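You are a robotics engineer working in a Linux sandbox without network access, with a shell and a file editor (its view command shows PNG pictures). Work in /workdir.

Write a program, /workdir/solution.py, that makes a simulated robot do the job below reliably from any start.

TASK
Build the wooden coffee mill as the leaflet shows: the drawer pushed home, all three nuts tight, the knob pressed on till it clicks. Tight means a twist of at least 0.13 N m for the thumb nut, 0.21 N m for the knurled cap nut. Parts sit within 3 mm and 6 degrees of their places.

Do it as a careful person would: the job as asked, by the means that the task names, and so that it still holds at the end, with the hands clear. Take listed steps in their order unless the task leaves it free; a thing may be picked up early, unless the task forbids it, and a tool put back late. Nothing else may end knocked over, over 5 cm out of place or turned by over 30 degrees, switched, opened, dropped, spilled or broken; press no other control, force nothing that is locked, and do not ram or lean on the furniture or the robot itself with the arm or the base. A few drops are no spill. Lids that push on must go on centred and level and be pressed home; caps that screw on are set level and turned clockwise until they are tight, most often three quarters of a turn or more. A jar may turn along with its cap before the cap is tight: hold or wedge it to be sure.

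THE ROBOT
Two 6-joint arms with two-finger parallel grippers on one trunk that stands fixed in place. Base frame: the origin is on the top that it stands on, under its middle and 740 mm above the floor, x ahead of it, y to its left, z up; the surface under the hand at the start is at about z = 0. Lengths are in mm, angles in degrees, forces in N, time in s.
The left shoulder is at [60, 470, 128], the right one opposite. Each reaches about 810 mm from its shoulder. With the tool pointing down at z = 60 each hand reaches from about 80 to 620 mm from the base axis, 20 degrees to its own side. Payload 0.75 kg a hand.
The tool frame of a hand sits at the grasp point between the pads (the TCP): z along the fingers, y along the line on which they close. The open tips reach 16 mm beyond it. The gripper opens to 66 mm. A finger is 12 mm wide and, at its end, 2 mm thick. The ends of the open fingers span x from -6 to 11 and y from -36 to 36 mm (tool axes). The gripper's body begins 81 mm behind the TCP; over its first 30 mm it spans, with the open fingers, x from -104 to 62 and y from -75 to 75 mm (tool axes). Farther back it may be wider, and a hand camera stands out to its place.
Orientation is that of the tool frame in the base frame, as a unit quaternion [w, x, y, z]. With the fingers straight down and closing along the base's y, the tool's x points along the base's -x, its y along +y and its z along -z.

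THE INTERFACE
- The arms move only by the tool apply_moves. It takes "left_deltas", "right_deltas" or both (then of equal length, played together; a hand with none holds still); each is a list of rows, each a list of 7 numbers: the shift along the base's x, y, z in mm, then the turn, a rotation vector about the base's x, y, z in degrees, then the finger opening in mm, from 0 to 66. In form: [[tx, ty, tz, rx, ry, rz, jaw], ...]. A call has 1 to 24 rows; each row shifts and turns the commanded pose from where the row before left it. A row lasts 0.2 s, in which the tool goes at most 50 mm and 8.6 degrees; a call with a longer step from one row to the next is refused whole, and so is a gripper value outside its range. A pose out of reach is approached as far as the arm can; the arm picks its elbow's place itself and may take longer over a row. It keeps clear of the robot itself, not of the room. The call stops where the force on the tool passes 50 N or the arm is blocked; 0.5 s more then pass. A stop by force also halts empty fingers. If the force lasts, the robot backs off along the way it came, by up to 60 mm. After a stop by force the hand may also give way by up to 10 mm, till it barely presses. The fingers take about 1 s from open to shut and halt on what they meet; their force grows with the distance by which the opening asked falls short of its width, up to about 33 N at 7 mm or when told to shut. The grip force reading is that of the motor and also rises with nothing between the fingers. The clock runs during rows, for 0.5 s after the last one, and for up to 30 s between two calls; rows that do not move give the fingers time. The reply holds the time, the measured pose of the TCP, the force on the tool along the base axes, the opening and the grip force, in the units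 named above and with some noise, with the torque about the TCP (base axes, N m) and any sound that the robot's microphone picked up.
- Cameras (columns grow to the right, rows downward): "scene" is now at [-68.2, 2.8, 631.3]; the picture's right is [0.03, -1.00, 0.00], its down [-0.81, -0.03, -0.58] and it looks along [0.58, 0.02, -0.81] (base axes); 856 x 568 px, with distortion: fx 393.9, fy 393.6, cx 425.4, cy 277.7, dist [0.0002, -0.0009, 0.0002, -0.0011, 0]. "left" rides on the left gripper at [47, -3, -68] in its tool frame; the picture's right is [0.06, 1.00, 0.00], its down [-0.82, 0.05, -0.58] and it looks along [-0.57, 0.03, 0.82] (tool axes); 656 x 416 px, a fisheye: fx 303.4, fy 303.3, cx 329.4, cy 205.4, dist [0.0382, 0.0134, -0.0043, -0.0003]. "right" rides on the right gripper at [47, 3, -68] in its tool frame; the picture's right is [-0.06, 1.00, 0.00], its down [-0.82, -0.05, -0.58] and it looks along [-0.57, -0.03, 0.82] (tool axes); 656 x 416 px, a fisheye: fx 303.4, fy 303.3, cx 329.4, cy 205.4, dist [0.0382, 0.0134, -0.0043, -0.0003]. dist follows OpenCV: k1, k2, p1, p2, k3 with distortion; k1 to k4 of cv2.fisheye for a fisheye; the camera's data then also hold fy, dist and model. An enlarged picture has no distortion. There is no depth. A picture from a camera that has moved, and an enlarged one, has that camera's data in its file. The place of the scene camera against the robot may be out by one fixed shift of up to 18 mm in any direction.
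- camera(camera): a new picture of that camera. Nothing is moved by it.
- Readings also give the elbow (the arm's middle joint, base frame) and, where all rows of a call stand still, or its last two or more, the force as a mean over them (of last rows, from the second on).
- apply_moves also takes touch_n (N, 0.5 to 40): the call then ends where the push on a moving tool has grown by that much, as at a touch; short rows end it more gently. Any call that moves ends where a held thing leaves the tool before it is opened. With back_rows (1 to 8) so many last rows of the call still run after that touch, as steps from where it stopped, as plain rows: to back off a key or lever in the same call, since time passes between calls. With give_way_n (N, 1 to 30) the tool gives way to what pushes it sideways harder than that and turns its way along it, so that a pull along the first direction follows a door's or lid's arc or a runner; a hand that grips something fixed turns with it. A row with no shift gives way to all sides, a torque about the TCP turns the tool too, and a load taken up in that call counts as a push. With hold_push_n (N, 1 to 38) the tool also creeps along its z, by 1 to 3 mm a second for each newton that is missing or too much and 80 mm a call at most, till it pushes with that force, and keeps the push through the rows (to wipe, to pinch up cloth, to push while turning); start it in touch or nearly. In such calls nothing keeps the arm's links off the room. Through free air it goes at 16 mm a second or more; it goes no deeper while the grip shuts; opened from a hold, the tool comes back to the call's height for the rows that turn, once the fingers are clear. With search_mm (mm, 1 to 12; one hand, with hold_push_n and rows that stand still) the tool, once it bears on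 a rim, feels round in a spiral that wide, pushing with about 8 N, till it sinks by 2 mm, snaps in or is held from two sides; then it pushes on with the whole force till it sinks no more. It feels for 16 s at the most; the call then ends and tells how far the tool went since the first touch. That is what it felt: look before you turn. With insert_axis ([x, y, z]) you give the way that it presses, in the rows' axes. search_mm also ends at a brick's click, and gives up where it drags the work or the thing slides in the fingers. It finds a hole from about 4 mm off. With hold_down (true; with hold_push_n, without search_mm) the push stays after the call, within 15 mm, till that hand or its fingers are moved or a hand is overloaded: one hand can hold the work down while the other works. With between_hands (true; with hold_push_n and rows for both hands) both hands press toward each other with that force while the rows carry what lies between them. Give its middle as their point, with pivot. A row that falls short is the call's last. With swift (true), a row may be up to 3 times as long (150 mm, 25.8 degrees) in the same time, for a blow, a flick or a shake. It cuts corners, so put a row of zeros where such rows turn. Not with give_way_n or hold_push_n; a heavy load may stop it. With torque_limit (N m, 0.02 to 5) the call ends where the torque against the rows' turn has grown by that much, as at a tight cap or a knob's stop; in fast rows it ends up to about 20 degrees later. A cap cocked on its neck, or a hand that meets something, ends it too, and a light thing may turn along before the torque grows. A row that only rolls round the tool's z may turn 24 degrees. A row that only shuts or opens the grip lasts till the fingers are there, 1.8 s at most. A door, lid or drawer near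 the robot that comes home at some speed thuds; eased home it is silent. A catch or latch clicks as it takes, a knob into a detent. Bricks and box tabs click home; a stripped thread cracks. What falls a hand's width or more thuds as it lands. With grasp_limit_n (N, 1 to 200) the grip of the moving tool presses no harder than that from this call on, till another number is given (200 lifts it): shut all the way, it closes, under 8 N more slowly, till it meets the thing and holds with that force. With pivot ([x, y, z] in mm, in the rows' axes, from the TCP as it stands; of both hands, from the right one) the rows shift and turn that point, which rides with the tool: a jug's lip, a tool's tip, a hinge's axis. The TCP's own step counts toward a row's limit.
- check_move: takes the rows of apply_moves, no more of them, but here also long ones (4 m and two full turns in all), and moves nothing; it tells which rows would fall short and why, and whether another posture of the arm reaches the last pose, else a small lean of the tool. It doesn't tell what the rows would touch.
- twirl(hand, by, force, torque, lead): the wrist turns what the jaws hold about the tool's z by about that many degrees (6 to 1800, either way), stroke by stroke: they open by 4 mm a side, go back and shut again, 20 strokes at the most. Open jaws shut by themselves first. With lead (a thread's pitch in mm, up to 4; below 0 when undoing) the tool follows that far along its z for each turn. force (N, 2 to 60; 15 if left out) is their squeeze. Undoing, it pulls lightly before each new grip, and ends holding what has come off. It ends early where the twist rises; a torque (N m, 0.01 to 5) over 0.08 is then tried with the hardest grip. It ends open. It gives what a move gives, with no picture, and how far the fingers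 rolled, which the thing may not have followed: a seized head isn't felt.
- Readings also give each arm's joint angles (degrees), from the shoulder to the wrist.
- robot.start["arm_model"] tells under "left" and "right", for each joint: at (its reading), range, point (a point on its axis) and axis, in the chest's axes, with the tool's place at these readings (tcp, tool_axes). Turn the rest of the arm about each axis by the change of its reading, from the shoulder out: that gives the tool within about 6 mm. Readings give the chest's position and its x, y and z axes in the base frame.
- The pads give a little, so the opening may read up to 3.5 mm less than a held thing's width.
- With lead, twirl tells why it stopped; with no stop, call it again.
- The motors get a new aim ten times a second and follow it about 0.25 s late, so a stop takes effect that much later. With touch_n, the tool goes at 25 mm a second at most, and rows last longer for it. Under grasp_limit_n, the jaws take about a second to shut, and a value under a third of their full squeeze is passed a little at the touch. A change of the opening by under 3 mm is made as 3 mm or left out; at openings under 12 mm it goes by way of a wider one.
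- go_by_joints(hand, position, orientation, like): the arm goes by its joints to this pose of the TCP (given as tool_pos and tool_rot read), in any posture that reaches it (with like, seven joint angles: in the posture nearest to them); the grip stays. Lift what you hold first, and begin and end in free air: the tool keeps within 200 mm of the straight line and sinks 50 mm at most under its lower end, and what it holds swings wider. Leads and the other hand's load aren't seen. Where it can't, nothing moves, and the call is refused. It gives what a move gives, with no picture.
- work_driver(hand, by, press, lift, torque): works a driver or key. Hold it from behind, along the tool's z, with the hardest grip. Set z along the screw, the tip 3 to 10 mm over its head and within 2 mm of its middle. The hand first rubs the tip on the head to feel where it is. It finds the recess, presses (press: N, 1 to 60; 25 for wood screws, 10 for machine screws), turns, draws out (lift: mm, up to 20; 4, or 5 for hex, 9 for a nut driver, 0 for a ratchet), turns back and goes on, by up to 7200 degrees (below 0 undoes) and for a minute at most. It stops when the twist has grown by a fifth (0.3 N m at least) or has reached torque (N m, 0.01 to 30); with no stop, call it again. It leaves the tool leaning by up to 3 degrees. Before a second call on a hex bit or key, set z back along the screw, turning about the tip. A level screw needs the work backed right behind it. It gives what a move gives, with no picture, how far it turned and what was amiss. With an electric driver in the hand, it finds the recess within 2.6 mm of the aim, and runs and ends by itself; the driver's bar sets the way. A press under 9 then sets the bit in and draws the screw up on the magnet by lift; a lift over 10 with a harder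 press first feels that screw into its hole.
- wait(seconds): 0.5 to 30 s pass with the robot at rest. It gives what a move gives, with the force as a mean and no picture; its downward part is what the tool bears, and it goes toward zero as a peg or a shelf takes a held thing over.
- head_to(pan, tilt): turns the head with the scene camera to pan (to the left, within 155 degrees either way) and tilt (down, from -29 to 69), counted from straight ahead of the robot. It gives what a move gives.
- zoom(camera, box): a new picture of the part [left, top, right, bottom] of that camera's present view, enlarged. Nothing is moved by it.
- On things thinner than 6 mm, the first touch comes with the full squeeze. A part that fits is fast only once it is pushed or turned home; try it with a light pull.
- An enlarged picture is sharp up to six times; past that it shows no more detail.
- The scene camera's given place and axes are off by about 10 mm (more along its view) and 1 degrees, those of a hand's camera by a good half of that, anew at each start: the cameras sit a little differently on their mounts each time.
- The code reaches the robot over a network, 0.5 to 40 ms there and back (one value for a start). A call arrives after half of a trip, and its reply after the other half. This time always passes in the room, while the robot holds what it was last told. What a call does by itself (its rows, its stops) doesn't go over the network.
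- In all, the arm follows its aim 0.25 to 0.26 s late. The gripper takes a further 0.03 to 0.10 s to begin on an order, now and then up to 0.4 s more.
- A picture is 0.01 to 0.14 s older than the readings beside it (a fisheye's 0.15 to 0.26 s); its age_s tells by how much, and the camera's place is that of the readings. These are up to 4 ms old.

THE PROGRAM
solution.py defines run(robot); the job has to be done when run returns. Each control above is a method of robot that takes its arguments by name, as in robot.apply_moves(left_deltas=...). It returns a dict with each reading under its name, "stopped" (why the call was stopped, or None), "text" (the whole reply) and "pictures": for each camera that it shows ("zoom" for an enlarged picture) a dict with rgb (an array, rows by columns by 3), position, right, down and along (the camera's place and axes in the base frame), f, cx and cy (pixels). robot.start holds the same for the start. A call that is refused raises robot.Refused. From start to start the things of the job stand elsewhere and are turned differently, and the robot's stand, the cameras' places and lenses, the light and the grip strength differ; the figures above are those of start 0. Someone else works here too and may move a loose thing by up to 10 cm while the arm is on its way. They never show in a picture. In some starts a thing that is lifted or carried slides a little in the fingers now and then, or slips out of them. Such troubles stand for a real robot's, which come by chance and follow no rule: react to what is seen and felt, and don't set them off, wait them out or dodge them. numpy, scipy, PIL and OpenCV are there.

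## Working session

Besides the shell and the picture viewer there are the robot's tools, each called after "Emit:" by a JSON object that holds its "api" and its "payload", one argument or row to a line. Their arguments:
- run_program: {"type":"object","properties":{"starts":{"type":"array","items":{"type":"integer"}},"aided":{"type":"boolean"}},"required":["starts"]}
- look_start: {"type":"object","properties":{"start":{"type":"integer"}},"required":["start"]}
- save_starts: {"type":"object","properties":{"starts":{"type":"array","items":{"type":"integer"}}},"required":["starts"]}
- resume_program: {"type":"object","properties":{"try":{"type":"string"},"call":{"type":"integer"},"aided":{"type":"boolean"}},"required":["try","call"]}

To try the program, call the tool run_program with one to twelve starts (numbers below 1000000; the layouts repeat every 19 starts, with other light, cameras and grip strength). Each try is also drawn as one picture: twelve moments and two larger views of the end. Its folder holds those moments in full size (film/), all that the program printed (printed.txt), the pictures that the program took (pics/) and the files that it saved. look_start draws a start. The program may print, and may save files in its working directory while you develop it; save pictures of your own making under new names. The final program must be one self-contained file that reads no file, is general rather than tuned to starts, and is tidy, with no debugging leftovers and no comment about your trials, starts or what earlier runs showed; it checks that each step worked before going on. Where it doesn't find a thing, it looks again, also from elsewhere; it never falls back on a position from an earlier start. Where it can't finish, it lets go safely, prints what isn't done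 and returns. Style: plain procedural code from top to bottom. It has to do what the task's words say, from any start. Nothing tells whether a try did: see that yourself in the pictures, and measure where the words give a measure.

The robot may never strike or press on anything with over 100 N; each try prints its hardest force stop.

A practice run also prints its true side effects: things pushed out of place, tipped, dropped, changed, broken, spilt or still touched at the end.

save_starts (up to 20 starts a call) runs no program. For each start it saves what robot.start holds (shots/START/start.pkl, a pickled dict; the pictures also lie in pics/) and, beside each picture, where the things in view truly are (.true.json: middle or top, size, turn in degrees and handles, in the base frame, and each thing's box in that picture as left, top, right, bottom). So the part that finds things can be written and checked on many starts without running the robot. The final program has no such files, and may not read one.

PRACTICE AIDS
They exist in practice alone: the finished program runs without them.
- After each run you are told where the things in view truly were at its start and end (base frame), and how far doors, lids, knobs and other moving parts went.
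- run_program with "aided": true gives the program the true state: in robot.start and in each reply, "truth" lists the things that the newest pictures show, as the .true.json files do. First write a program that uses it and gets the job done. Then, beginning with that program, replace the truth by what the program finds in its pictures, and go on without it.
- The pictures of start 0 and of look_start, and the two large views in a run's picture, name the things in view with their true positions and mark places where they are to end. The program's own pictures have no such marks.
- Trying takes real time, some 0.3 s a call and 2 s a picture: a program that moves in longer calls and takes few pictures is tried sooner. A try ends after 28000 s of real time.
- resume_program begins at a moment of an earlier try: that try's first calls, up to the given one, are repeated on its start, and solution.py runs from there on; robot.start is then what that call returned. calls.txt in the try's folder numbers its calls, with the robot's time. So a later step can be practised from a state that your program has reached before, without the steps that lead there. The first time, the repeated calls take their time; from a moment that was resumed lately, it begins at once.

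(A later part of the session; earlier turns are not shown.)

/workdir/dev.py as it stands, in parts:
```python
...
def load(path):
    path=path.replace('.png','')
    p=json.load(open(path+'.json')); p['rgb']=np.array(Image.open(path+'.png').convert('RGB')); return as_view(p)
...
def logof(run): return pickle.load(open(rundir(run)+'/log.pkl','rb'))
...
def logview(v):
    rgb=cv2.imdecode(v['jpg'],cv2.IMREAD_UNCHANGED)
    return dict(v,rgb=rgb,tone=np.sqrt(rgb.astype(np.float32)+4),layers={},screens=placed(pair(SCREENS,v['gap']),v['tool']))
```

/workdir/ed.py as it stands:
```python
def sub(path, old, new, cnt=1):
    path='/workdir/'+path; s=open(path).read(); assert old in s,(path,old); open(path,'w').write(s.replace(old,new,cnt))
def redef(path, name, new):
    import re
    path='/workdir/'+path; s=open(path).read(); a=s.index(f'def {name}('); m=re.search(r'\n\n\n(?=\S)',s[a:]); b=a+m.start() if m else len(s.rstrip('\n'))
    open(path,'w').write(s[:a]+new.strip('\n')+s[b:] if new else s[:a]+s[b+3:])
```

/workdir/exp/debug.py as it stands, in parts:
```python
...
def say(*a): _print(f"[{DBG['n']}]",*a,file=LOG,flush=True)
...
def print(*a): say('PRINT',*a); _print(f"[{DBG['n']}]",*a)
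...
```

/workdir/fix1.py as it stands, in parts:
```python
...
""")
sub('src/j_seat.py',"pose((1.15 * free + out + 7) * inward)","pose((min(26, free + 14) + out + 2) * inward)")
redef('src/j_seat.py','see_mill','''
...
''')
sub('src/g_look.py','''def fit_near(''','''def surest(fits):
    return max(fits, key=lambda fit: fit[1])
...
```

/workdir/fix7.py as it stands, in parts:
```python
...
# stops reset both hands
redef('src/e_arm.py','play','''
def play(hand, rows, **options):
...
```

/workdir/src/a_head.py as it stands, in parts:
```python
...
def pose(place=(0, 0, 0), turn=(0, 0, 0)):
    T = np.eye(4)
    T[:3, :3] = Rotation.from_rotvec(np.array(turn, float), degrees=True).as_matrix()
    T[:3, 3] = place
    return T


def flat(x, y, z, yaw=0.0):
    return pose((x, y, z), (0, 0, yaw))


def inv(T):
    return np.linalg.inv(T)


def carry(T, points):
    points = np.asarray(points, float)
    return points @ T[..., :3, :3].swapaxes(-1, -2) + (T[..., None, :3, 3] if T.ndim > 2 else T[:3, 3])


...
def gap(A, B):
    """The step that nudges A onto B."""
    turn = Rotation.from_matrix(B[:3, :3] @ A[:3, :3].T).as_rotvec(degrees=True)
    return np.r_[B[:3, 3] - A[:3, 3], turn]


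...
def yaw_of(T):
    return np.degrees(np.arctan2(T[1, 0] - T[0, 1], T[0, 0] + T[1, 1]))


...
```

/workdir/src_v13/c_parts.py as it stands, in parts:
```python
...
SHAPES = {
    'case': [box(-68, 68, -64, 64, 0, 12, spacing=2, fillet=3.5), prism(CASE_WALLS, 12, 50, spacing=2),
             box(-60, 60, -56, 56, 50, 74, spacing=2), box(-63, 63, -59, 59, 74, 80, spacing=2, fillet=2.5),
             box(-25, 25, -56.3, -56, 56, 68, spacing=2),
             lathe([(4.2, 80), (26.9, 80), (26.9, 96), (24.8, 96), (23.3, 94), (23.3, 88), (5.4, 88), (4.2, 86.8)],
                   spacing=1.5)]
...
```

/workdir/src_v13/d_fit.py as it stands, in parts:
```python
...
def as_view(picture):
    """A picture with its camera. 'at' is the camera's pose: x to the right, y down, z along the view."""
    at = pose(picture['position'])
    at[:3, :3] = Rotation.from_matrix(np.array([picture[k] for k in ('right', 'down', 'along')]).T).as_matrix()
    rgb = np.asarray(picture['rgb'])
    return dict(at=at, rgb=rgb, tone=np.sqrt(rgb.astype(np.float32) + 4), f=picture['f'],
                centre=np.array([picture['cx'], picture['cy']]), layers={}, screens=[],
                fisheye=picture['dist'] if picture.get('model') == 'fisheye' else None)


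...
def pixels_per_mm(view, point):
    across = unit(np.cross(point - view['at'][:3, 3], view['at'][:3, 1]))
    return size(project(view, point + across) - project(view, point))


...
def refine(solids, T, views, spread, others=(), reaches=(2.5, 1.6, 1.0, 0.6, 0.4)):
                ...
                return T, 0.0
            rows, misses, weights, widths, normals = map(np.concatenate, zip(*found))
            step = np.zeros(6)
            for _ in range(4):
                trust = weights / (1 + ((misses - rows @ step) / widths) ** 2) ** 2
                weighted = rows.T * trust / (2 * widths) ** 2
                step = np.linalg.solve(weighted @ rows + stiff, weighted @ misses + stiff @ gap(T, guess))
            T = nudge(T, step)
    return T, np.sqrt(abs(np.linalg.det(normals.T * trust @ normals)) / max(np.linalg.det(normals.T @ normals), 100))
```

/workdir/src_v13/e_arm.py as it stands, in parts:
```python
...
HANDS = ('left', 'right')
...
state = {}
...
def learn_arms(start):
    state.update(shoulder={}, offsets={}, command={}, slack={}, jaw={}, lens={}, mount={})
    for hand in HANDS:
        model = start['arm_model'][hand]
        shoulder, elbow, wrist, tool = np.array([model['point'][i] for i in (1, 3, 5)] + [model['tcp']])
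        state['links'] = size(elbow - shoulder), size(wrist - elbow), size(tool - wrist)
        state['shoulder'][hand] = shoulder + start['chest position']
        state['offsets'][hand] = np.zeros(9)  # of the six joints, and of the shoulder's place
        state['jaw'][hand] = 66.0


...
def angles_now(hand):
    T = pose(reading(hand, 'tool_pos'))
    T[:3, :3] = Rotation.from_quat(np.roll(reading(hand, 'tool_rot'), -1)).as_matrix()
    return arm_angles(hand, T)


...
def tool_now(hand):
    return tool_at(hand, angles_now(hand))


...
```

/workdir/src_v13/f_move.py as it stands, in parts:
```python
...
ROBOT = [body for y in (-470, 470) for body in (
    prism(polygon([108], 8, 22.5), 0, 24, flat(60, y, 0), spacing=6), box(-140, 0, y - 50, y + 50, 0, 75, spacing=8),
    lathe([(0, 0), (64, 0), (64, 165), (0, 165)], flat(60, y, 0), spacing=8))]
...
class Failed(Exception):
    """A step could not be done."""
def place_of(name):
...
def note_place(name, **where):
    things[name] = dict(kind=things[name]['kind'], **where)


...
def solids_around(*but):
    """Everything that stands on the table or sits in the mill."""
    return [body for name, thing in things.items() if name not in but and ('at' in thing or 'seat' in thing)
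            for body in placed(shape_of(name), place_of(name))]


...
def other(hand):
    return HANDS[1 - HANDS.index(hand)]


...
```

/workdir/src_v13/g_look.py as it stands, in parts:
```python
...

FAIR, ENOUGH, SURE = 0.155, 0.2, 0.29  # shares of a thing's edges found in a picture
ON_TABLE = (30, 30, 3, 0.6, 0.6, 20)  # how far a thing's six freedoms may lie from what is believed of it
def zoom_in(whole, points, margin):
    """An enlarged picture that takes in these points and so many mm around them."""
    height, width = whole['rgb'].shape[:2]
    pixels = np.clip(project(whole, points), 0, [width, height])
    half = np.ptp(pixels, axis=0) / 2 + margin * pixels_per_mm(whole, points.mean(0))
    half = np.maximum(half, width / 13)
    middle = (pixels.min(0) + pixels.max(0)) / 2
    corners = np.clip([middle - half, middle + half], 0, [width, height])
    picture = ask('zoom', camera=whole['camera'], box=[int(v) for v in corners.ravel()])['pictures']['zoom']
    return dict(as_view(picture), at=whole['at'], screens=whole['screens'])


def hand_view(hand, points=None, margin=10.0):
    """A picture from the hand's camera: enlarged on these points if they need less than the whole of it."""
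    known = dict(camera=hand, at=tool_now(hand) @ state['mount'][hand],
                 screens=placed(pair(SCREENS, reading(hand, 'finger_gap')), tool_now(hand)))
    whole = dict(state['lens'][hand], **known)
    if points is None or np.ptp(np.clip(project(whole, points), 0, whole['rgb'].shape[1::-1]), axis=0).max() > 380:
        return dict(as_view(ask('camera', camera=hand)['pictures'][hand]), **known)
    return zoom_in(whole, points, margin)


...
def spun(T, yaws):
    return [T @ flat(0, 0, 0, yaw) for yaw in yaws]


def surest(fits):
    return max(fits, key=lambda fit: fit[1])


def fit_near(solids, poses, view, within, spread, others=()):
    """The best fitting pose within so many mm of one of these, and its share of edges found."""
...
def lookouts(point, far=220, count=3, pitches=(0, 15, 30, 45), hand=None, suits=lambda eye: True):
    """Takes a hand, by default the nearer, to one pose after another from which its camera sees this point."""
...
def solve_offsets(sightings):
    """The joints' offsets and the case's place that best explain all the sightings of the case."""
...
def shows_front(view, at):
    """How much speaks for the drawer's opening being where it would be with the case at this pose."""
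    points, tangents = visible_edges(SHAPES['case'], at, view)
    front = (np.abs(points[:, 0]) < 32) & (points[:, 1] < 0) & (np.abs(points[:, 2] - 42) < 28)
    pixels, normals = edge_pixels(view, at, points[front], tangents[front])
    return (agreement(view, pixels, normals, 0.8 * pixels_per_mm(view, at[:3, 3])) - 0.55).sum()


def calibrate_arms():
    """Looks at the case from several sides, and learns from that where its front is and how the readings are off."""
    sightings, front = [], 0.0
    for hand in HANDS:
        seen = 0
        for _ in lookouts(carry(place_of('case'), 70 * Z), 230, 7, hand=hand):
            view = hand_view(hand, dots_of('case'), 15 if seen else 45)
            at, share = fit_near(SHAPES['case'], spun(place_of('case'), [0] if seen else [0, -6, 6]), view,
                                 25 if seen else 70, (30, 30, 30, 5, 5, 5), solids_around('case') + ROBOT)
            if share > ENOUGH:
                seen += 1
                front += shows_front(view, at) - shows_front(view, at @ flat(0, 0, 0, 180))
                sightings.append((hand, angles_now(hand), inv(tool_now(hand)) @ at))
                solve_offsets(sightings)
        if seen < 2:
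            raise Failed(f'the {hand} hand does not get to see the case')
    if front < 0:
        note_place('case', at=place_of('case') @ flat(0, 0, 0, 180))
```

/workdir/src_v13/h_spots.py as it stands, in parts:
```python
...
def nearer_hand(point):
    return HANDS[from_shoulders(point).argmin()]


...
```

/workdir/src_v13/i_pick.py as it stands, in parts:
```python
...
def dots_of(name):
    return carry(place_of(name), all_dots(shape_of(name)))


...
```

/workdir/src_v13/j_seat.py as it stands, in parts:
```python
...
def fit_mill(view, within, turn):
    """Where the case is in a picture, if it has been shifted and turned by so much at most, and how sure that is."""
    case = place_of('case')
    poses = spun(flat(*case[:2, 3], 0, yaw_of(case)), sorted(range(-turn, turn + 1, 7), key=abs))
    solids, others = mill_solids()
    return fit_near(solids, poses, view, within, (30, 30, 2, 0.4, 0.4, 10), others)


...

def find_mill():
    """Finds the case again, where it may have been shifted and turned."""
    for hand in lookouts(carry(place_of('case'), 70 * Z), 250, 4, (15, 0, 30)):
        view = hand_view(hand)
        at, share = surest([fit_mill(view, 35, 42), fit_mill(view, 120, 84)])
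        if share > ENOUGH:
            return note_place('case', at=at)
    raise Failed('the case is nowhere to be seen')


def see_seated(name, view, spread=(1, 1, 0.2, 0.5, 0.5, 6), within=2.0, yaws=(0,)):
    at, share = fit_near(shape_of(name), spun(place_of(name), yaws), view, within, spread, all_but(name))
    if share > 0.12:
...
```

View /workdir/m.png

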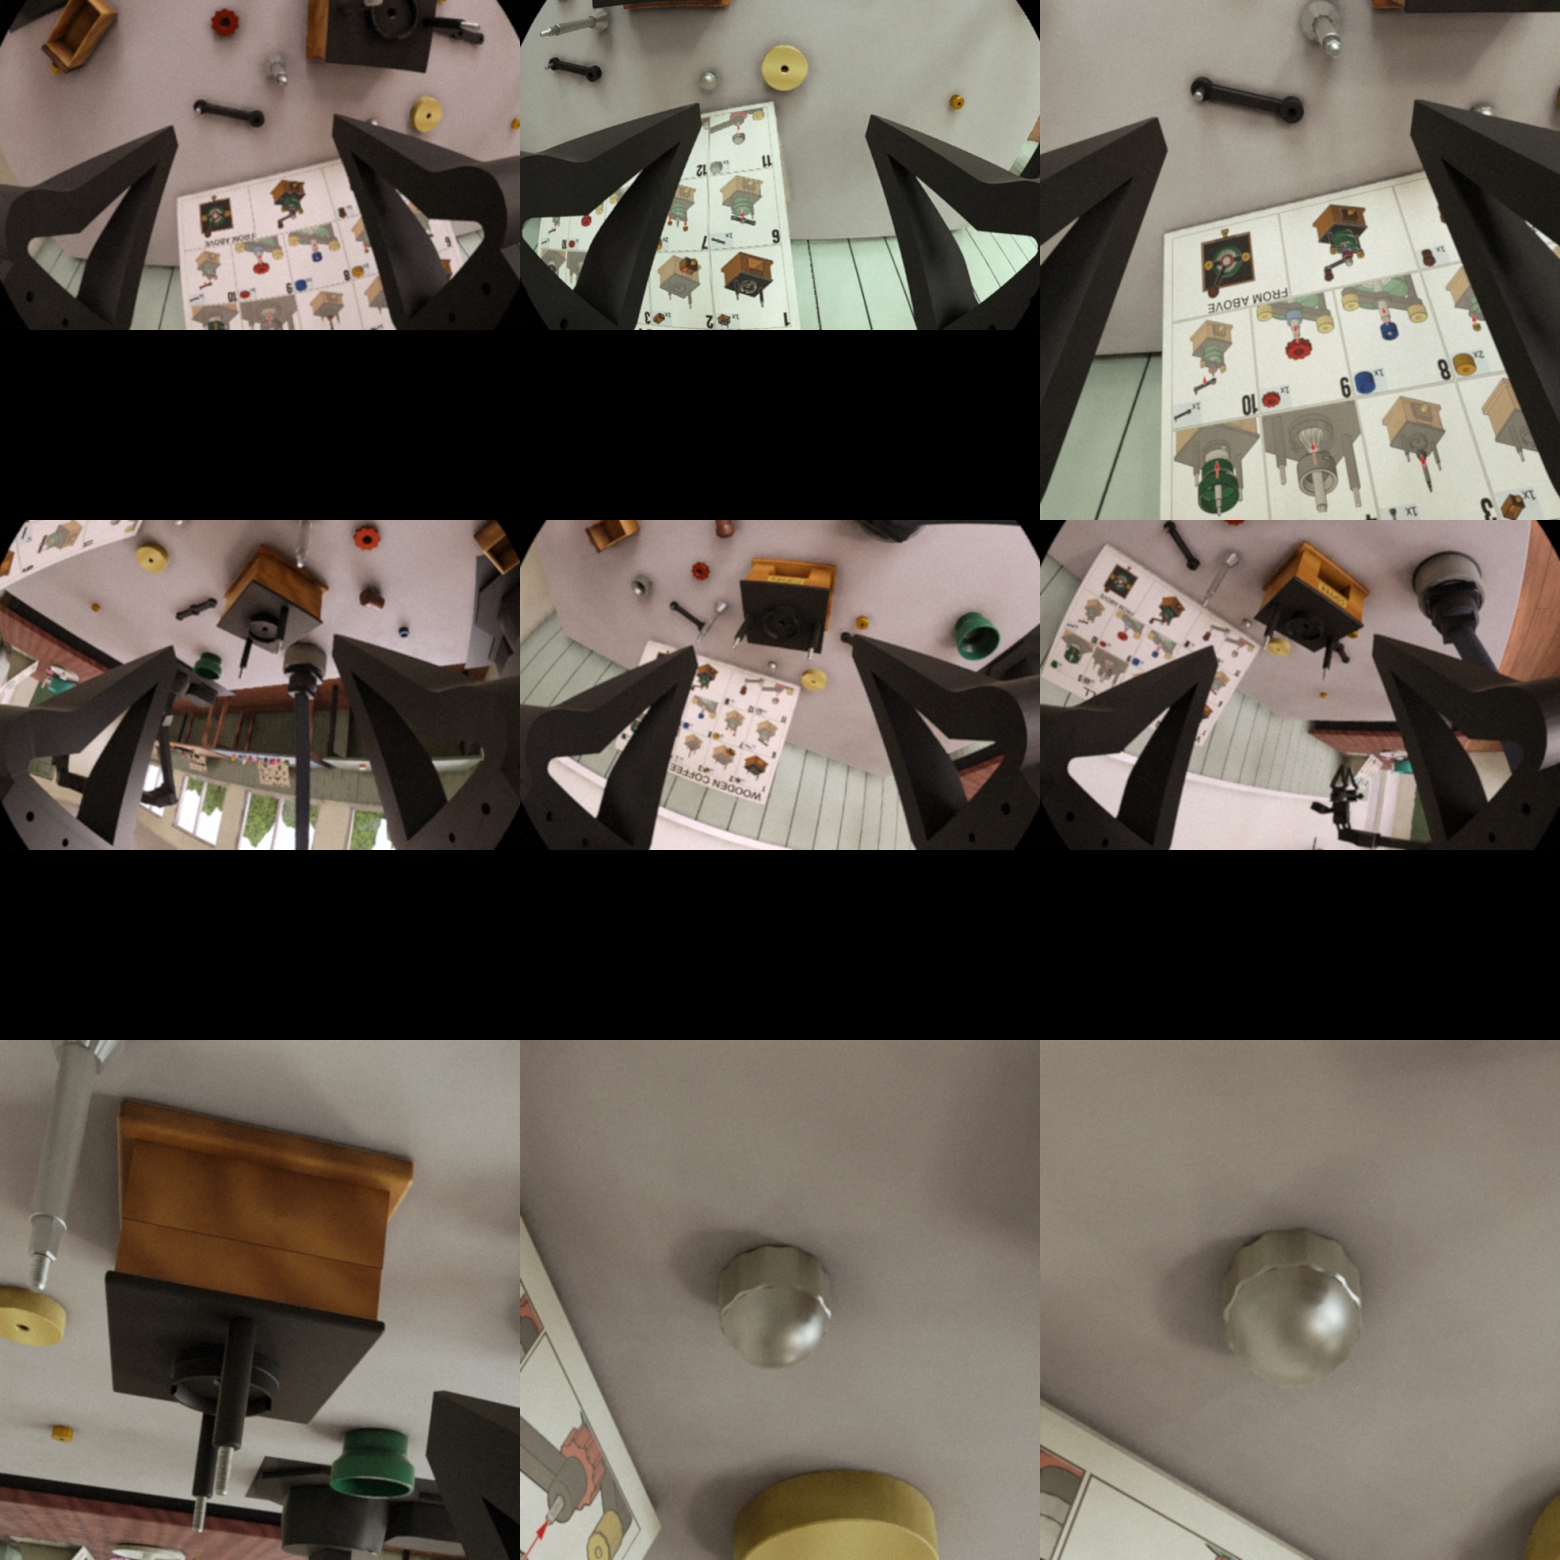

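```bash
cd /workdir && cat > an51.py <<'E'
exec(open('dev.py').read())
d='runs/039_start53/pics/'
for n in ['016_zoom','018_zoom','021_zoom','023_zoom','036_zoom','039_zoom','042_zoom','044_zoom','047_zoom','051_zoom','055_zoom','237_left','240_left','337_right','340_right','342_right','344_right']:
    v=load(d+n); T=flat(234,-46,0,-93) if n<'300' else flat(208,-45,0,-67)
    at,s=fit_near(SHAPES['case'],[T],v,50,(30,30,30,5,5,5))
    print(n,round(s,3),gap(T,at),'px/mm %.2f'%pixels_per_mm(v,T[:3,3]),{round(k,1):round(x[1],2) for k,x in v['layers'].items()})
for n in ['091_zoom','094_zoom']:
    v=load(d+n); T=flat(396,-11,0,0)
    at,s=fit_near(SHAPES['cap nut'],spun(T,(0,10,20)),v,25,(30,30,30,5,5,20))
    print(n,round(s,3),gap(T,at),'px/mm %.2f'%pixels_per_mm(v,T[:3,3]),{round(k,1):round(x[1],2) for k,x in v['layers'].items()})
E
python3 an51.py; for d in runs/03[4-7]_*; do echo -n "${d#runs/0} "; grep -m16 "fit case" $d/log.txt | sed 's/.*share 0\.\([0-9]*\).*/\1/' | tr '\n' ' '; echo -n " | mix min: "; grep "fit mix" $d/log.txt | sed 's/.*share 0\.\([0-9]*\).*/\1/' | sort | head -4 | tr '\n' ' '; echo -n " | cap min: "; grep "fit cap nut" $d/log.txt | tail -22 | sed 's/.*share 0\.\([0-9]*\).*/\1/' | sort | head -3 | tr '\n' ' '; echo; done
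```

```text
016_zoom 0.348 [-4.78  1.97  3.36 -1.12  1.77 -0.41] px/mm 1.82 {5.7: 0.43, 2.8: 0.26, 2.0: 0.24, 1.4: 0.25, 1.0: 0.25}
018_zoom 0.334 [ 5.66 -2.3   8.72 -1.6   0.46  0.36] px/mm 2.41 {5.7: 0.67, 2.8: 0.34, 2.0: 0.28, 1.0: 0.26}
021_zoom 0.373 [-7.58  7.4  -7.79 -0.26  2.25  0.05] px/mm 2.38 {5.7: 0.77, 2.8: 0.38, 2.0: 0.3, 1.0: 0.26}
023_zoom 0.362 [-1.91  2.92  2.86 -1.23  1.63  0.37] px/mm 2.44 {5.7: 0.6, 2.8: 0.32, 2.0: 0.27, 1.0: 0.25}
036_zoom 0.3 [18.89 -5.56 -4.14 -1.31 -3.19 -0.01] px/mm 1.74 {5.7: 0.5, 2.8: 0.29, 2.0: 0.27, 1.0: 0.29}
039_zoom 0.283 [18.2  12.63 18.35  1.36 -3.32  0.05] px/mm 2.52 {5.7: 0.59, 2.8: 0.31, 1.4: 0.28, 1.0: 0.28}
042_zoom 0.25 [ -8.29  -5.02 -17.5   -2.05   0.15   1.61] px/mm 2.41 {5.7: 0.72, 2.8: 0.39, 2.0: 0.33, 1.0: 0.32}
044_zoom 0.254 [15.8  -2.41 -4.32 -1.33 -2.7   0.03] px/mm 2.37 {5.7: 0.68, 2.8: 0.36, 1.4: 0.29, 1.0: 0.29}
047_zoom 0.205 [ -1.19  -7.65 -11.99  -2.77  -0.22   0.47] px/mm 2.40 {5.7: 0.96, 2.8: 0.5, 2.0: 0.41, 1.0: 0.37}
051_zoom 0.126 [15.14  2.42 11.08  0.18 -1.44  0.64] px/mm 2.41 {5.7: 0.83, 2.8: 0.41, 2.0: 0.36, 1.0: 0.35, 1.4: 0.36}
055_zoom 0.206 [ -0.11  -6.97 -11.87  -1.99  -0.81   1.18] px/mm 2.43 {5.7: 0.87, 2.8: 0.43, 2.0: 0.38, 1.4: 0.37, 1.0: 0.36}
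237_left 0.112 [-0.34  2.88 -4.83 -0.68  2.23  0.28] px/mm 0.74 {1.4: 0.26, 1.0: 0.26}
240_left 0.228 [-7.78  4.43  0.36 -0.6   2.47 -0.15] px/mm 0.76 {2.0: 0.28, 1.0: 0.27}
337_right 0.182 [21.43  1.76 -9.95  0.56 -3.46  0.85] px/mm 1.03 {2.8: 0.55, 1.4: 0.43, 1.0: 0.41}
340_right 0.182 [ -3.24 -10.24 -17.17  -2.65   0.38   1.6 ] px/mm 0.75 {2.0: 0.52, 1.0: 0.43}
342_right 0.203 [27.61 -4.94  8.6  -0.7  -2.82 -0.81] px/mm 0.75 {2.0: 0.4, 1.0: 0.35}
344_right 0.18 [27.5   8.79 11.36  0.52 -3.24  0.47] px/mm 0.77 {2.0: 0.45, 1.0: 0.4}
091_zoom 0.123 [ 10.87  -4.66  -3.63  -1.64  -0.28 -17.86] px/mm 7.32 {8.0: 0.26, 4.0: 0.17, 2.0: 0.18, 1.4: 0.2, 1.0: 0.22}
094_zoom 0.138 [ -0.58  -8.4  -10.82  -1.68   1.91  12.61] px/mm 5.82 {5.7: 0.23, 2.8: 0.18, 2.0: 0.19, 1.0: 0.23, 1.4: 0.21}
34_start1 43 45 39 44 41 43 45 41 36 31 33 30 32 34 32 29  | mix min: 21 23 23 23  | cap min: 03 07 07 
34_start10 43 37 32 33 34 29 33 30 48 44 40 42 39 39 43 45  | mix min: 25 27 27 28  | cap min: 21 24 24 
34_start11 49 40 41 39 46 42 40 38 43 40 39 34 45 37 43 45  | mix min: 29 29 29 29  | cap min: 09 18 32 
34_start14 48 15 37 35 40 31 34 36 27 23 26 22 23 28 23 44  | mix min: 22 23 23 23  | cap min: 12 18 20 
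34_start15 44 35 29 30 27 31 30 30 36 32 36 31 26 33 31 31  | mix min: 23 23 23 23  | cap min: 07 07 20 
34_start16 38 29 41 42 46 48 47 44 43 38 42 40 39 42 40 48  | mix min: 24 30 31 31  | cap min: 02 29 30 
34_start17 35 39 41 43 44 36 41 35 44 39 35 39 34 36 34 42  | mix min: 22 24 24 24  | cap min: 07 08 08 
34_start18 36 40 37 38 40 38 41 35 47 45 51 44 47 46 44 39  | mix min: 27 28 28 28  | cap min: 29 31 32 
34_start4 40 40 40 33 38 39 40 38 45 41 43 42 43 44 41 42  | mix min: 30 32 33 33  | cap min: 08 13 16 
34_start5 38 45 41 39 39 39 39 40 45 41 37 35 39 42 45 40  | mix min: 24 27 29 31  | cap min: 00 01 01 
34_start6 39 44 42 38 43 44 42 42 44 39 43 37 38 42 40 44  | mix min: 28 29 30 30  | cap min: 10 27 27 
34_start9 37 41 37 38 41 41 39 39 31 36 29 34 31 32 32 38  | mix min: 20 20 21 21  | cap min: 13 15 15 
35_start19 44 39 42 42 41 40 37 42 38 38 35 35 30 35 33 31  | mix min: 18 18 18 19  | cap min: 05 11 13 
35_start20 42 45 38 40 45 39 42 41 33 29 30 28 31 33 30 24  | mix min: 19 19 19 20  | cap min: 07 13 16 
35_start21 42 48 47 46 51 46 47 47 42 37 41 36 36 41 37 41  | mix min: 27 27 28 28  | cap min: 08 15 27 
35_start22 37 45 44 46 44 41 45 42 54 44 52 46 47 48 46 49  | mix min: 29 31 31 32  | cap min: 08 27 33 
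35_start23 40 21 43 40 47 41 43 42 44 40 39 41 42 43 44 46  | mix min: 30 30 30 30  | cap min: 01 08 15 
35_start24 41 35 36 36 36 37 36 36 46 47 42 41 41 41 45 40  | mix min: 26 26 27 27  | cap min: 09 17 28 
35_start25 34 45 39 40 44 43 40 41 41 42 42 40 38 45 42 43  | mix min: 33 33 34 34  | cap min: 06 17 20 
35_start26 37 38 41 39 40 40 44 42 51 49 41 42 48 50 43 45  | mix min: 33 33 34 34  | cap min: 01 01 01 
35_start27 46 36 37 35 40 31 35 33 42 12 35 31 39 45 39 36  | mix min: 24 24 24 25  | cap min: 10 25 27 
35_start28 40 35 32 34 34 34 33 34 28 31 27 25 32 27 28 34  | mix min: 17 19 19 19  | cap min: 21 23 26 
35_start31 36 48 43 43 45 45 42 45 28 23 24 28 30 31 26 47  | mix min: 19 19 19 19  | cap min: 32 32 34 
35_start32 40 40 37 39 40 36 40 39 35 27 33 33 32 32 31 31  | mix min: 22 22 23 23  | cap min: 05 17 19 
36_start26 37 38 41 40 40 39 43 42 50 49 40 42 48 50 44 46  | mix min: 30 30 30 30  | cap min: 03 03 06 
36_start29 41 45 44 38 40 41 40 38 44 36 39 39 33 36 36 39  | mix min: 22 25 25 26  | cap min: 01 02 02 
36_start30 46 49 43 41 45 46 38 40 42 39 37 34 44 38 38 42  | mix min: 29 30 31 33  | cap min: 08 13 29 
36_start32 40 40 38 39 40 37 41 40 35 26 33 33 32 32 31 31  | mix min: 23 24 24 24  | cap min: 11 16 23 
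36_start33 42 49 45 46 45 40 41 46 34 37 43 43 39 41 41 42  | mix min: 32 32 32 32  | cap min: 27 31 31 
36_start34 41 41 42 37 40 39 33 37 42 41 36 36 31 36 32 37  | mix min: 26 27 28 28  | cap min: 23 26 26 
36_start35 43 21 28 31 28 30 33 28 38 33 37 34 33 37 36 37  | mix min: 18 18 21 21  | cap min: 07 20 25 
36_start36 35 40 39 41 40 35 40 36 46 46 39 41 40 42 43 44  | mix min: 28 29 29 29  | cap min: 07 08 08 
36_start37 45 39 36 41 43 42 41 39 38 35 31 34 33 35 32 41  | mix min: 18 18 22 24  | cap min: 22 25 27 
36_start38 45 32 28 28 29 28 27 28 34 33 35 33 34 34 34 35  | mix min: 20 20 20 21  | cap min: 02 04 09 
36_start45 44 48 46 51 48 48 46 51 41 40 33 36 36 40 34 36  | mix min: 27 27 27 28  | cap min: 06 07 14 
36_start46 49 45 42 41 44 39 46 39 44 18 37 35 45 49 42 45  | mix min: 27 28 30 30  | cap min: 07 10 21 
37_start33 44 50 43 46 46 40 42 44 44 36 43 43 39 41 41 41  | mix min: 31 31 31 32  | cap min: 07 28 28 
37_start39 40 28 32 35 33 32 33 29 26 27 26 24 22 23 24 27  | mix min: 16 16 16 17  | cap min: 17 22 24 
37_start40 39 38 39 37 38 42 41 35 33 38 32 37 31 33 31 41  | mix min: 24 25 25 26  | cap min: 06 15 23 
37_start41 43 49 47 49 47 43 44 45 41 37 44 38 41 41 42 47  | mix min: 14 27 27 28  | cap min: 26 26 28 
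37_start42 39 44 43 37 39 44 45 40 43 49 43 44 44 45 44 43  | mix min: 29 31 33 34  | cap min: 06 07 08 
37_start43 41 48 43 39 41 41 39 38 47 43 37 36 37 44 41 50  | mix min: 28 29 29 29  | cap min: 06 12 33 
37_start44 38 30 34 37 40 37 39 37 41 37 40 35 34 37 39 40  | mix min: 27 28 29 29  | cap min: 07 14 26 
37_start47 44 37 35 35 36 37 37 35 29 36 28 34 33 30 30 38  | mix min: 24 24 25 25  | cap min: 03 07 07 
37_start48 46 40 37 40 38 37 37 33 44 36 40 39 33 35 36 43  | mix min: 25 26 26 26  | cap min: 21 29 30 
37_start49 48 36 37 32 36 38 36 34 47 47 45 42 49 44 46 39  | mix min: 25 25 25 25  | cap min: 03 23 26 
37_start50 37 15 37 33 36 36 32 36 42 33 39 34 33 37 35 37  | mix min: 23 24 25 25  | cap min: 09 25 27 
37_start51 35 28 33 33 32 35 31 30 43 40 33 40 39 40 35 33  | mix min: 24 25 26 26  | cap min: 02 03 07 
```

```bash
cd /workdir && ls -la runs/03[5-7]*/log.pkl | awk '{print $5/1e6,$9}' | head -40; sed -n 60,200p dev.py | grep -n "def logof" -B3 -A14
```

```text
29.0296 runs/035_start21/log.pkl
33.925 runs/035_start22/log.pkl
33.2775 runs/035_start23/log.pkl
31.9194 runs/035_start24/log.pkl
17.6345 runs/035_start26/log.pkl
33.0254 runs/036_start29/log.pkl
33.795 runs/036_start30/log.pkl
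30.8937 runs/036_start35/log.pkl
10-    return par
11-def rundir(run):
12-    r,_,s=str(run).partition('_'); return glob.glob(f'/workdir/runs/{int(r):03d}_start{s or "*"}')[0]
13:def logof(run): return pickle.load(open(rundir(run)+'/log.pkl','rb'))
14-def zooms(run): return sorted(glob.glob(f'/workdir/runs/{run:03d}_*/pics/*_zoom.png'),key=lambda s:int(s.split('/')[-1].split('_')[0]))
15-def logview(v):
16-    rgb=cv2.imdecode(v['jpg'],cv2.IMREAD_UNCHANGED)
17-    return dict(v,rgb=rgb,tone=np.sqrt(rgb.astype(np.float32)+4),layers={},screens=placed(pair(SCREENS,v['gap']),v['tool']))
```

```bash
cd /workdir && cat > an52.py <<'E'
exec(open('dev.py').read())
rng=np.random.default_rng(0)
def degrade(v,blur,gain,noise):
    rgb=cv2.GaussianBlur(v['rgb'].astype(np.float32),(0,0),blur)*gain
    rgb=np.clip(rgb+rng.normal(0,noise,rgb.shape),0,255).astype(np.uint8)
    return dict(v,rgb=rgb,tone=np.sqrt(rgb.astype(np.float32)+4),layers={})
WRONG={'thumb nut':'collar','collar':'thumb nut','cap nut':'thumb nut','wheel':'ring','ring':'wheel','bridge':'crank','crank':'bridge','hopper':'block','knob':'cap nut'}
R=[]
for run in ('35_21','36_30'):
    L=logof(run); seen=set()
    for w in L['views']:
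        if w['hand'] not in HANDS or not w['fits']: continue
        kind,at,s,_=w['fits'][0]
        if s<.25 or kind=='mix' or (kind in seen and kind!='case') or kind not in list(WRONG)+['case']: continue
        if kind=='case' and sum(r[0]=='case' and r[1]==run for r in R)>3: continue
        seen.add(kind); v=logview(w); out=[]
        for u in (v,degrade(v,1.0,.7,2.5)):
            t=fit_near(SHAPES[kind],[at],u,5,ON_TABLE)[1]
            if kind=='case': f=fit_near(SHAPES[kind],[at@flat(0,0,0,90)],u,20,ON_TABLE)[1]; g=fit_near(SHAPES[kind],[at@flat(0,0,0,45)],u,20,ON_TABLE)[1]
            else:
                f=fit_near(SHAPES[WRONG[kind]],[flat(*at[:2,3],0,yaw_of(at))],u,20,ON_TABLE)[1]
                g=fit_near(SHAPES[kind],[pose((25,25,0))@at],u,15,ON_TABLE)[1]
            out+=[t,f,g]
        R.append((kind,run,out)); print(run,kind,np.array(out),flush=True)
print(np.mean([r[2] for r in R if r[0]=='case'],0),np.mean([r[2] for r in R if r[0]!='case'],0))
E
python3 an52.py
```

```text
35_21 case [0.46 0.15 0.12 0.27 0.09 0.04]
35_21 case [0.45 0.14 0.08 0.28 0.08 0.05]
35_21 case [0.44 0.18 0.08 0.27 0.13 0.06]
35_21 case [0.49 0.23 0.09 0.3  0.13 0.04]
35_21 wheel [0.33 0.03 0.02 0.25 0.02 0.02]
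35_21 collar [0.62 0.16 0.01 0.41 0.11 0.  ]
35_21 ring [0.45 0.04 0.01 0.25 0.03 0.  ]
35_21 hopper [0.59 0.49 0.02 0.41 0.31 0.01]
35_21 bridge [0.45 0.13 0.03 0.32 0.08 0.02]
35_21 thumb nut [0.45 0.14 0.02 0.29 0.09 0.01]
35_21 crank [0.47 0.11 0.01 0.34 0.08 0.01]
35_21 cap nut [0.27 0.1  0.01 0.14 0.05 0.  ]
35_21 knob [0.42 0.05 0.02 0.3  0.04 0.01]
36_30 case [0.49 0.14 0.13 0.33 0.07 0.06]
36_30 case [0.42 0.21 0.08 0.28 0.16 0.05]
36_30 case [0.4  0.17 0.06 0.25 0.11 0.04]
36_30 case [0.44 0.22 0.09 0.27 0.12 0.05]
36_30 cap nut [0.28 0.11 0.01 0.16 0.06 0.01]
36_30 wheel [0.22 0.05 0.02 0.15 0.04 0.01]
36_30 knob [0.44 0.07 0.04 0.32 0.05 0.02]
36_30 ring [0.43 0.03 0.03 0.28 0.02 0.02]
36_30 hopper [0.59 0.44 0.03 0.42 0.33 0.02]
36_30 bridge [0.49 0.12 0.02 0.37 0.1  0.02]
36_30 thumb nut [0.39 0.13 0.02 0.27 0.09 0.01]
36_30 collar [0.51 0.12 0.   0.34 0.08 0.  ]
36_30 crank [0.51 0.11 0.01 0.37 0.08 0.02]
[0.45 0.18 0.09 0.28 0.11 0.05] [0.44 0.14 0.02 0.3  0.09 0.01]
```

```bash
cd /workdir && cat > fix18.py <<'E'
exec(open('ed.py').read())
sub('src/d_fit.py','''    """A picture with its camera. 'at' is the camera's pose: x to the right, y down, z along the view."""
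''','''    """A picture with its camera. 'at' is the camera's pose: x to the right, y down, z along the view.

    'keen' is how well the camera shows edges, against a good one.
    """
''')
sub('src/d_fit.py',"layers={}, screens=[],","layers={}, screens=[], keen=1.0,")
sub('src/d_fit.py','''    return T, np.sqrt(abs(np.linalg.det(normals.T * trust @ normals)) / max(np.linalg.det(normals.T @ normals), 100))''',
'''    share = np.sqrt(abs(np.linalg.det(normals.T * trust @ normals)) / max(np.linalg.det(normals.T @ normals), 100))
    return T, share / views[0]['keen']''')
sub('src/g_look.py',"at=whole['at'], screens=whole['screens'])","at=whole['at'], screens=whole['screens'], keen=whole['keen'])")
sub('src/g_look.py',"at=tool_now(hand) @ state['mount'][hand],\n","at=tool_now(hand) @ state['mount'][hand], keen=state['keen'][hand],\n")
sub('src/e_arm.py',"lens={}, mount={})","lens={}, mount={}, keen={})")
sub('src/e_arm.py',"        state['jaw'][hand] = 66.0\n","        state['jaw'][hand], state['keen'][hand] = 66.0, 0.9\n")
redef('src/g_look.py','calibrate_arms','''
def calibrate_arms():
    """Looks at the case from several sides: that shows its front, how the readings are off, and how keen the cameras are."""
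    sightings, front = [], 0.0
    for hand in HANDS:
        shares = []
        for _ in lookouts(carry(place_of('case'), 70 * Z), 230, 7, hand=hand):
            view = hand_view(hand, dots_of('case'), 15 if shares else 45)
            at, share = fit_near(SHAPES['case'], spun(place_of('case'), [0] if shares else [0, -6, 6]), view,
                                 25 if shares else 70, (30, 30, 30, 5, 5, 5), solids_around('case') + ROBOT)
            if share > ENOUGH:
                shares.append(share)
                front += shows_front(view, at) - shows_front(view, at @ flat(0, 0, 0, 180))
                sightings.append((hand, angles_now(hand), inv(tool_now(hand)) @ at))
                solve_offsets(sightings)
        if len(shares) < 2:
            raise Failed(f'the {hand} hand does not get to see the case')
        state['keen'][hand] = min(1.0, state['keen'][hand] * np.median(shares) / USUAL)
        say('KEEN', hand, state['keen'][hand], 'front', front)
    if front < 0:
        note_place('case', at=place_of('case') @ flat(0, 0, 0, 180))
''')
sub('src/g_look.py',"FAIR, ENOUGH, SURE = 0.155, 0.2, 0.29 ","FAIR, ENOUGH, SURE, USUAL = 0.155, 0.2, 0.29, 0.38 ")
redef('src/j_seat.py','find_mill','''
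def find_mill():
    """Finds the case again, where it may have been shifted and turned."""
    point = carry(place_of('case'), 70 * Z)
    for hand in (nearer_hand(point), other(nearer_hand(point))):
        for _ in lookouts(point, 250, 4, (15, 0, 30), hand):
            view = hand_view(hand)
            at, share = surest([fit_mill(view, 35, 42), fit_mill(view, 120, 84)])
            if share > ENOUGH:
                return note_place('case', at=at)
    raise Failed('the case is nowhere to be seen')
''')
E
python3 fix18.py && sed -i "s/layers={},screens=placed/layers={},keen=v.get('keen',1.),screens=placed/" dev.py && ./build.sh exp/debug.py exp/full.py && python3 chk.py; grep -n "agreement(" src/*.py | cut -c1-150
```

```text
2702 solution.py
unused ['finger_solids', 'finger_screen', 'Image', 'begin', 'restore', 'again']
src/d_fit.py:92:def agreement(view, pixels, normals, blur):
src/g_look.py:43:    score = agreement(view, pixels + grid[:, :, None], normals, blur * scale).mean(-1)
src/g_look.py:78:        scores.append(agreement(view, *edge_pixels(view, T, points, tangents), blur * scale).sum() / (len(points) + 60)
src/g_look.py:94:    score = agreement(whole, *edge_pixels(whole, np.eye(4), points + shifts, tangents), 2.8).mean(1)
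src/g_look.py:163:    return (agreement(view, pixels, normals, 0.8 * pixels_per_mm(view, at[:3, 3])) - 0.55).sum()
src/i_pick.py:19:        found = (agreement(view, pixels + shifts, normals, 0.2 * scale) - 0.3).sum(1).max()
```

```bash
cd /workdir && grep -c "keen" solution.py && tail -3 solution.py | cut -c1-100 && for d in runs/039_*; do [ $d != runs/039_start53 ] && rm -rf $d/pics; done; cp -r src src_v14
```

```text
10
            if e>1.7 or abs(a)>4.5 or tilt>3 or n=='drawer': out.append(f'{n} {(p-w).round(1)} yaw {
    if R: print('END',*out)
    _dump()
```

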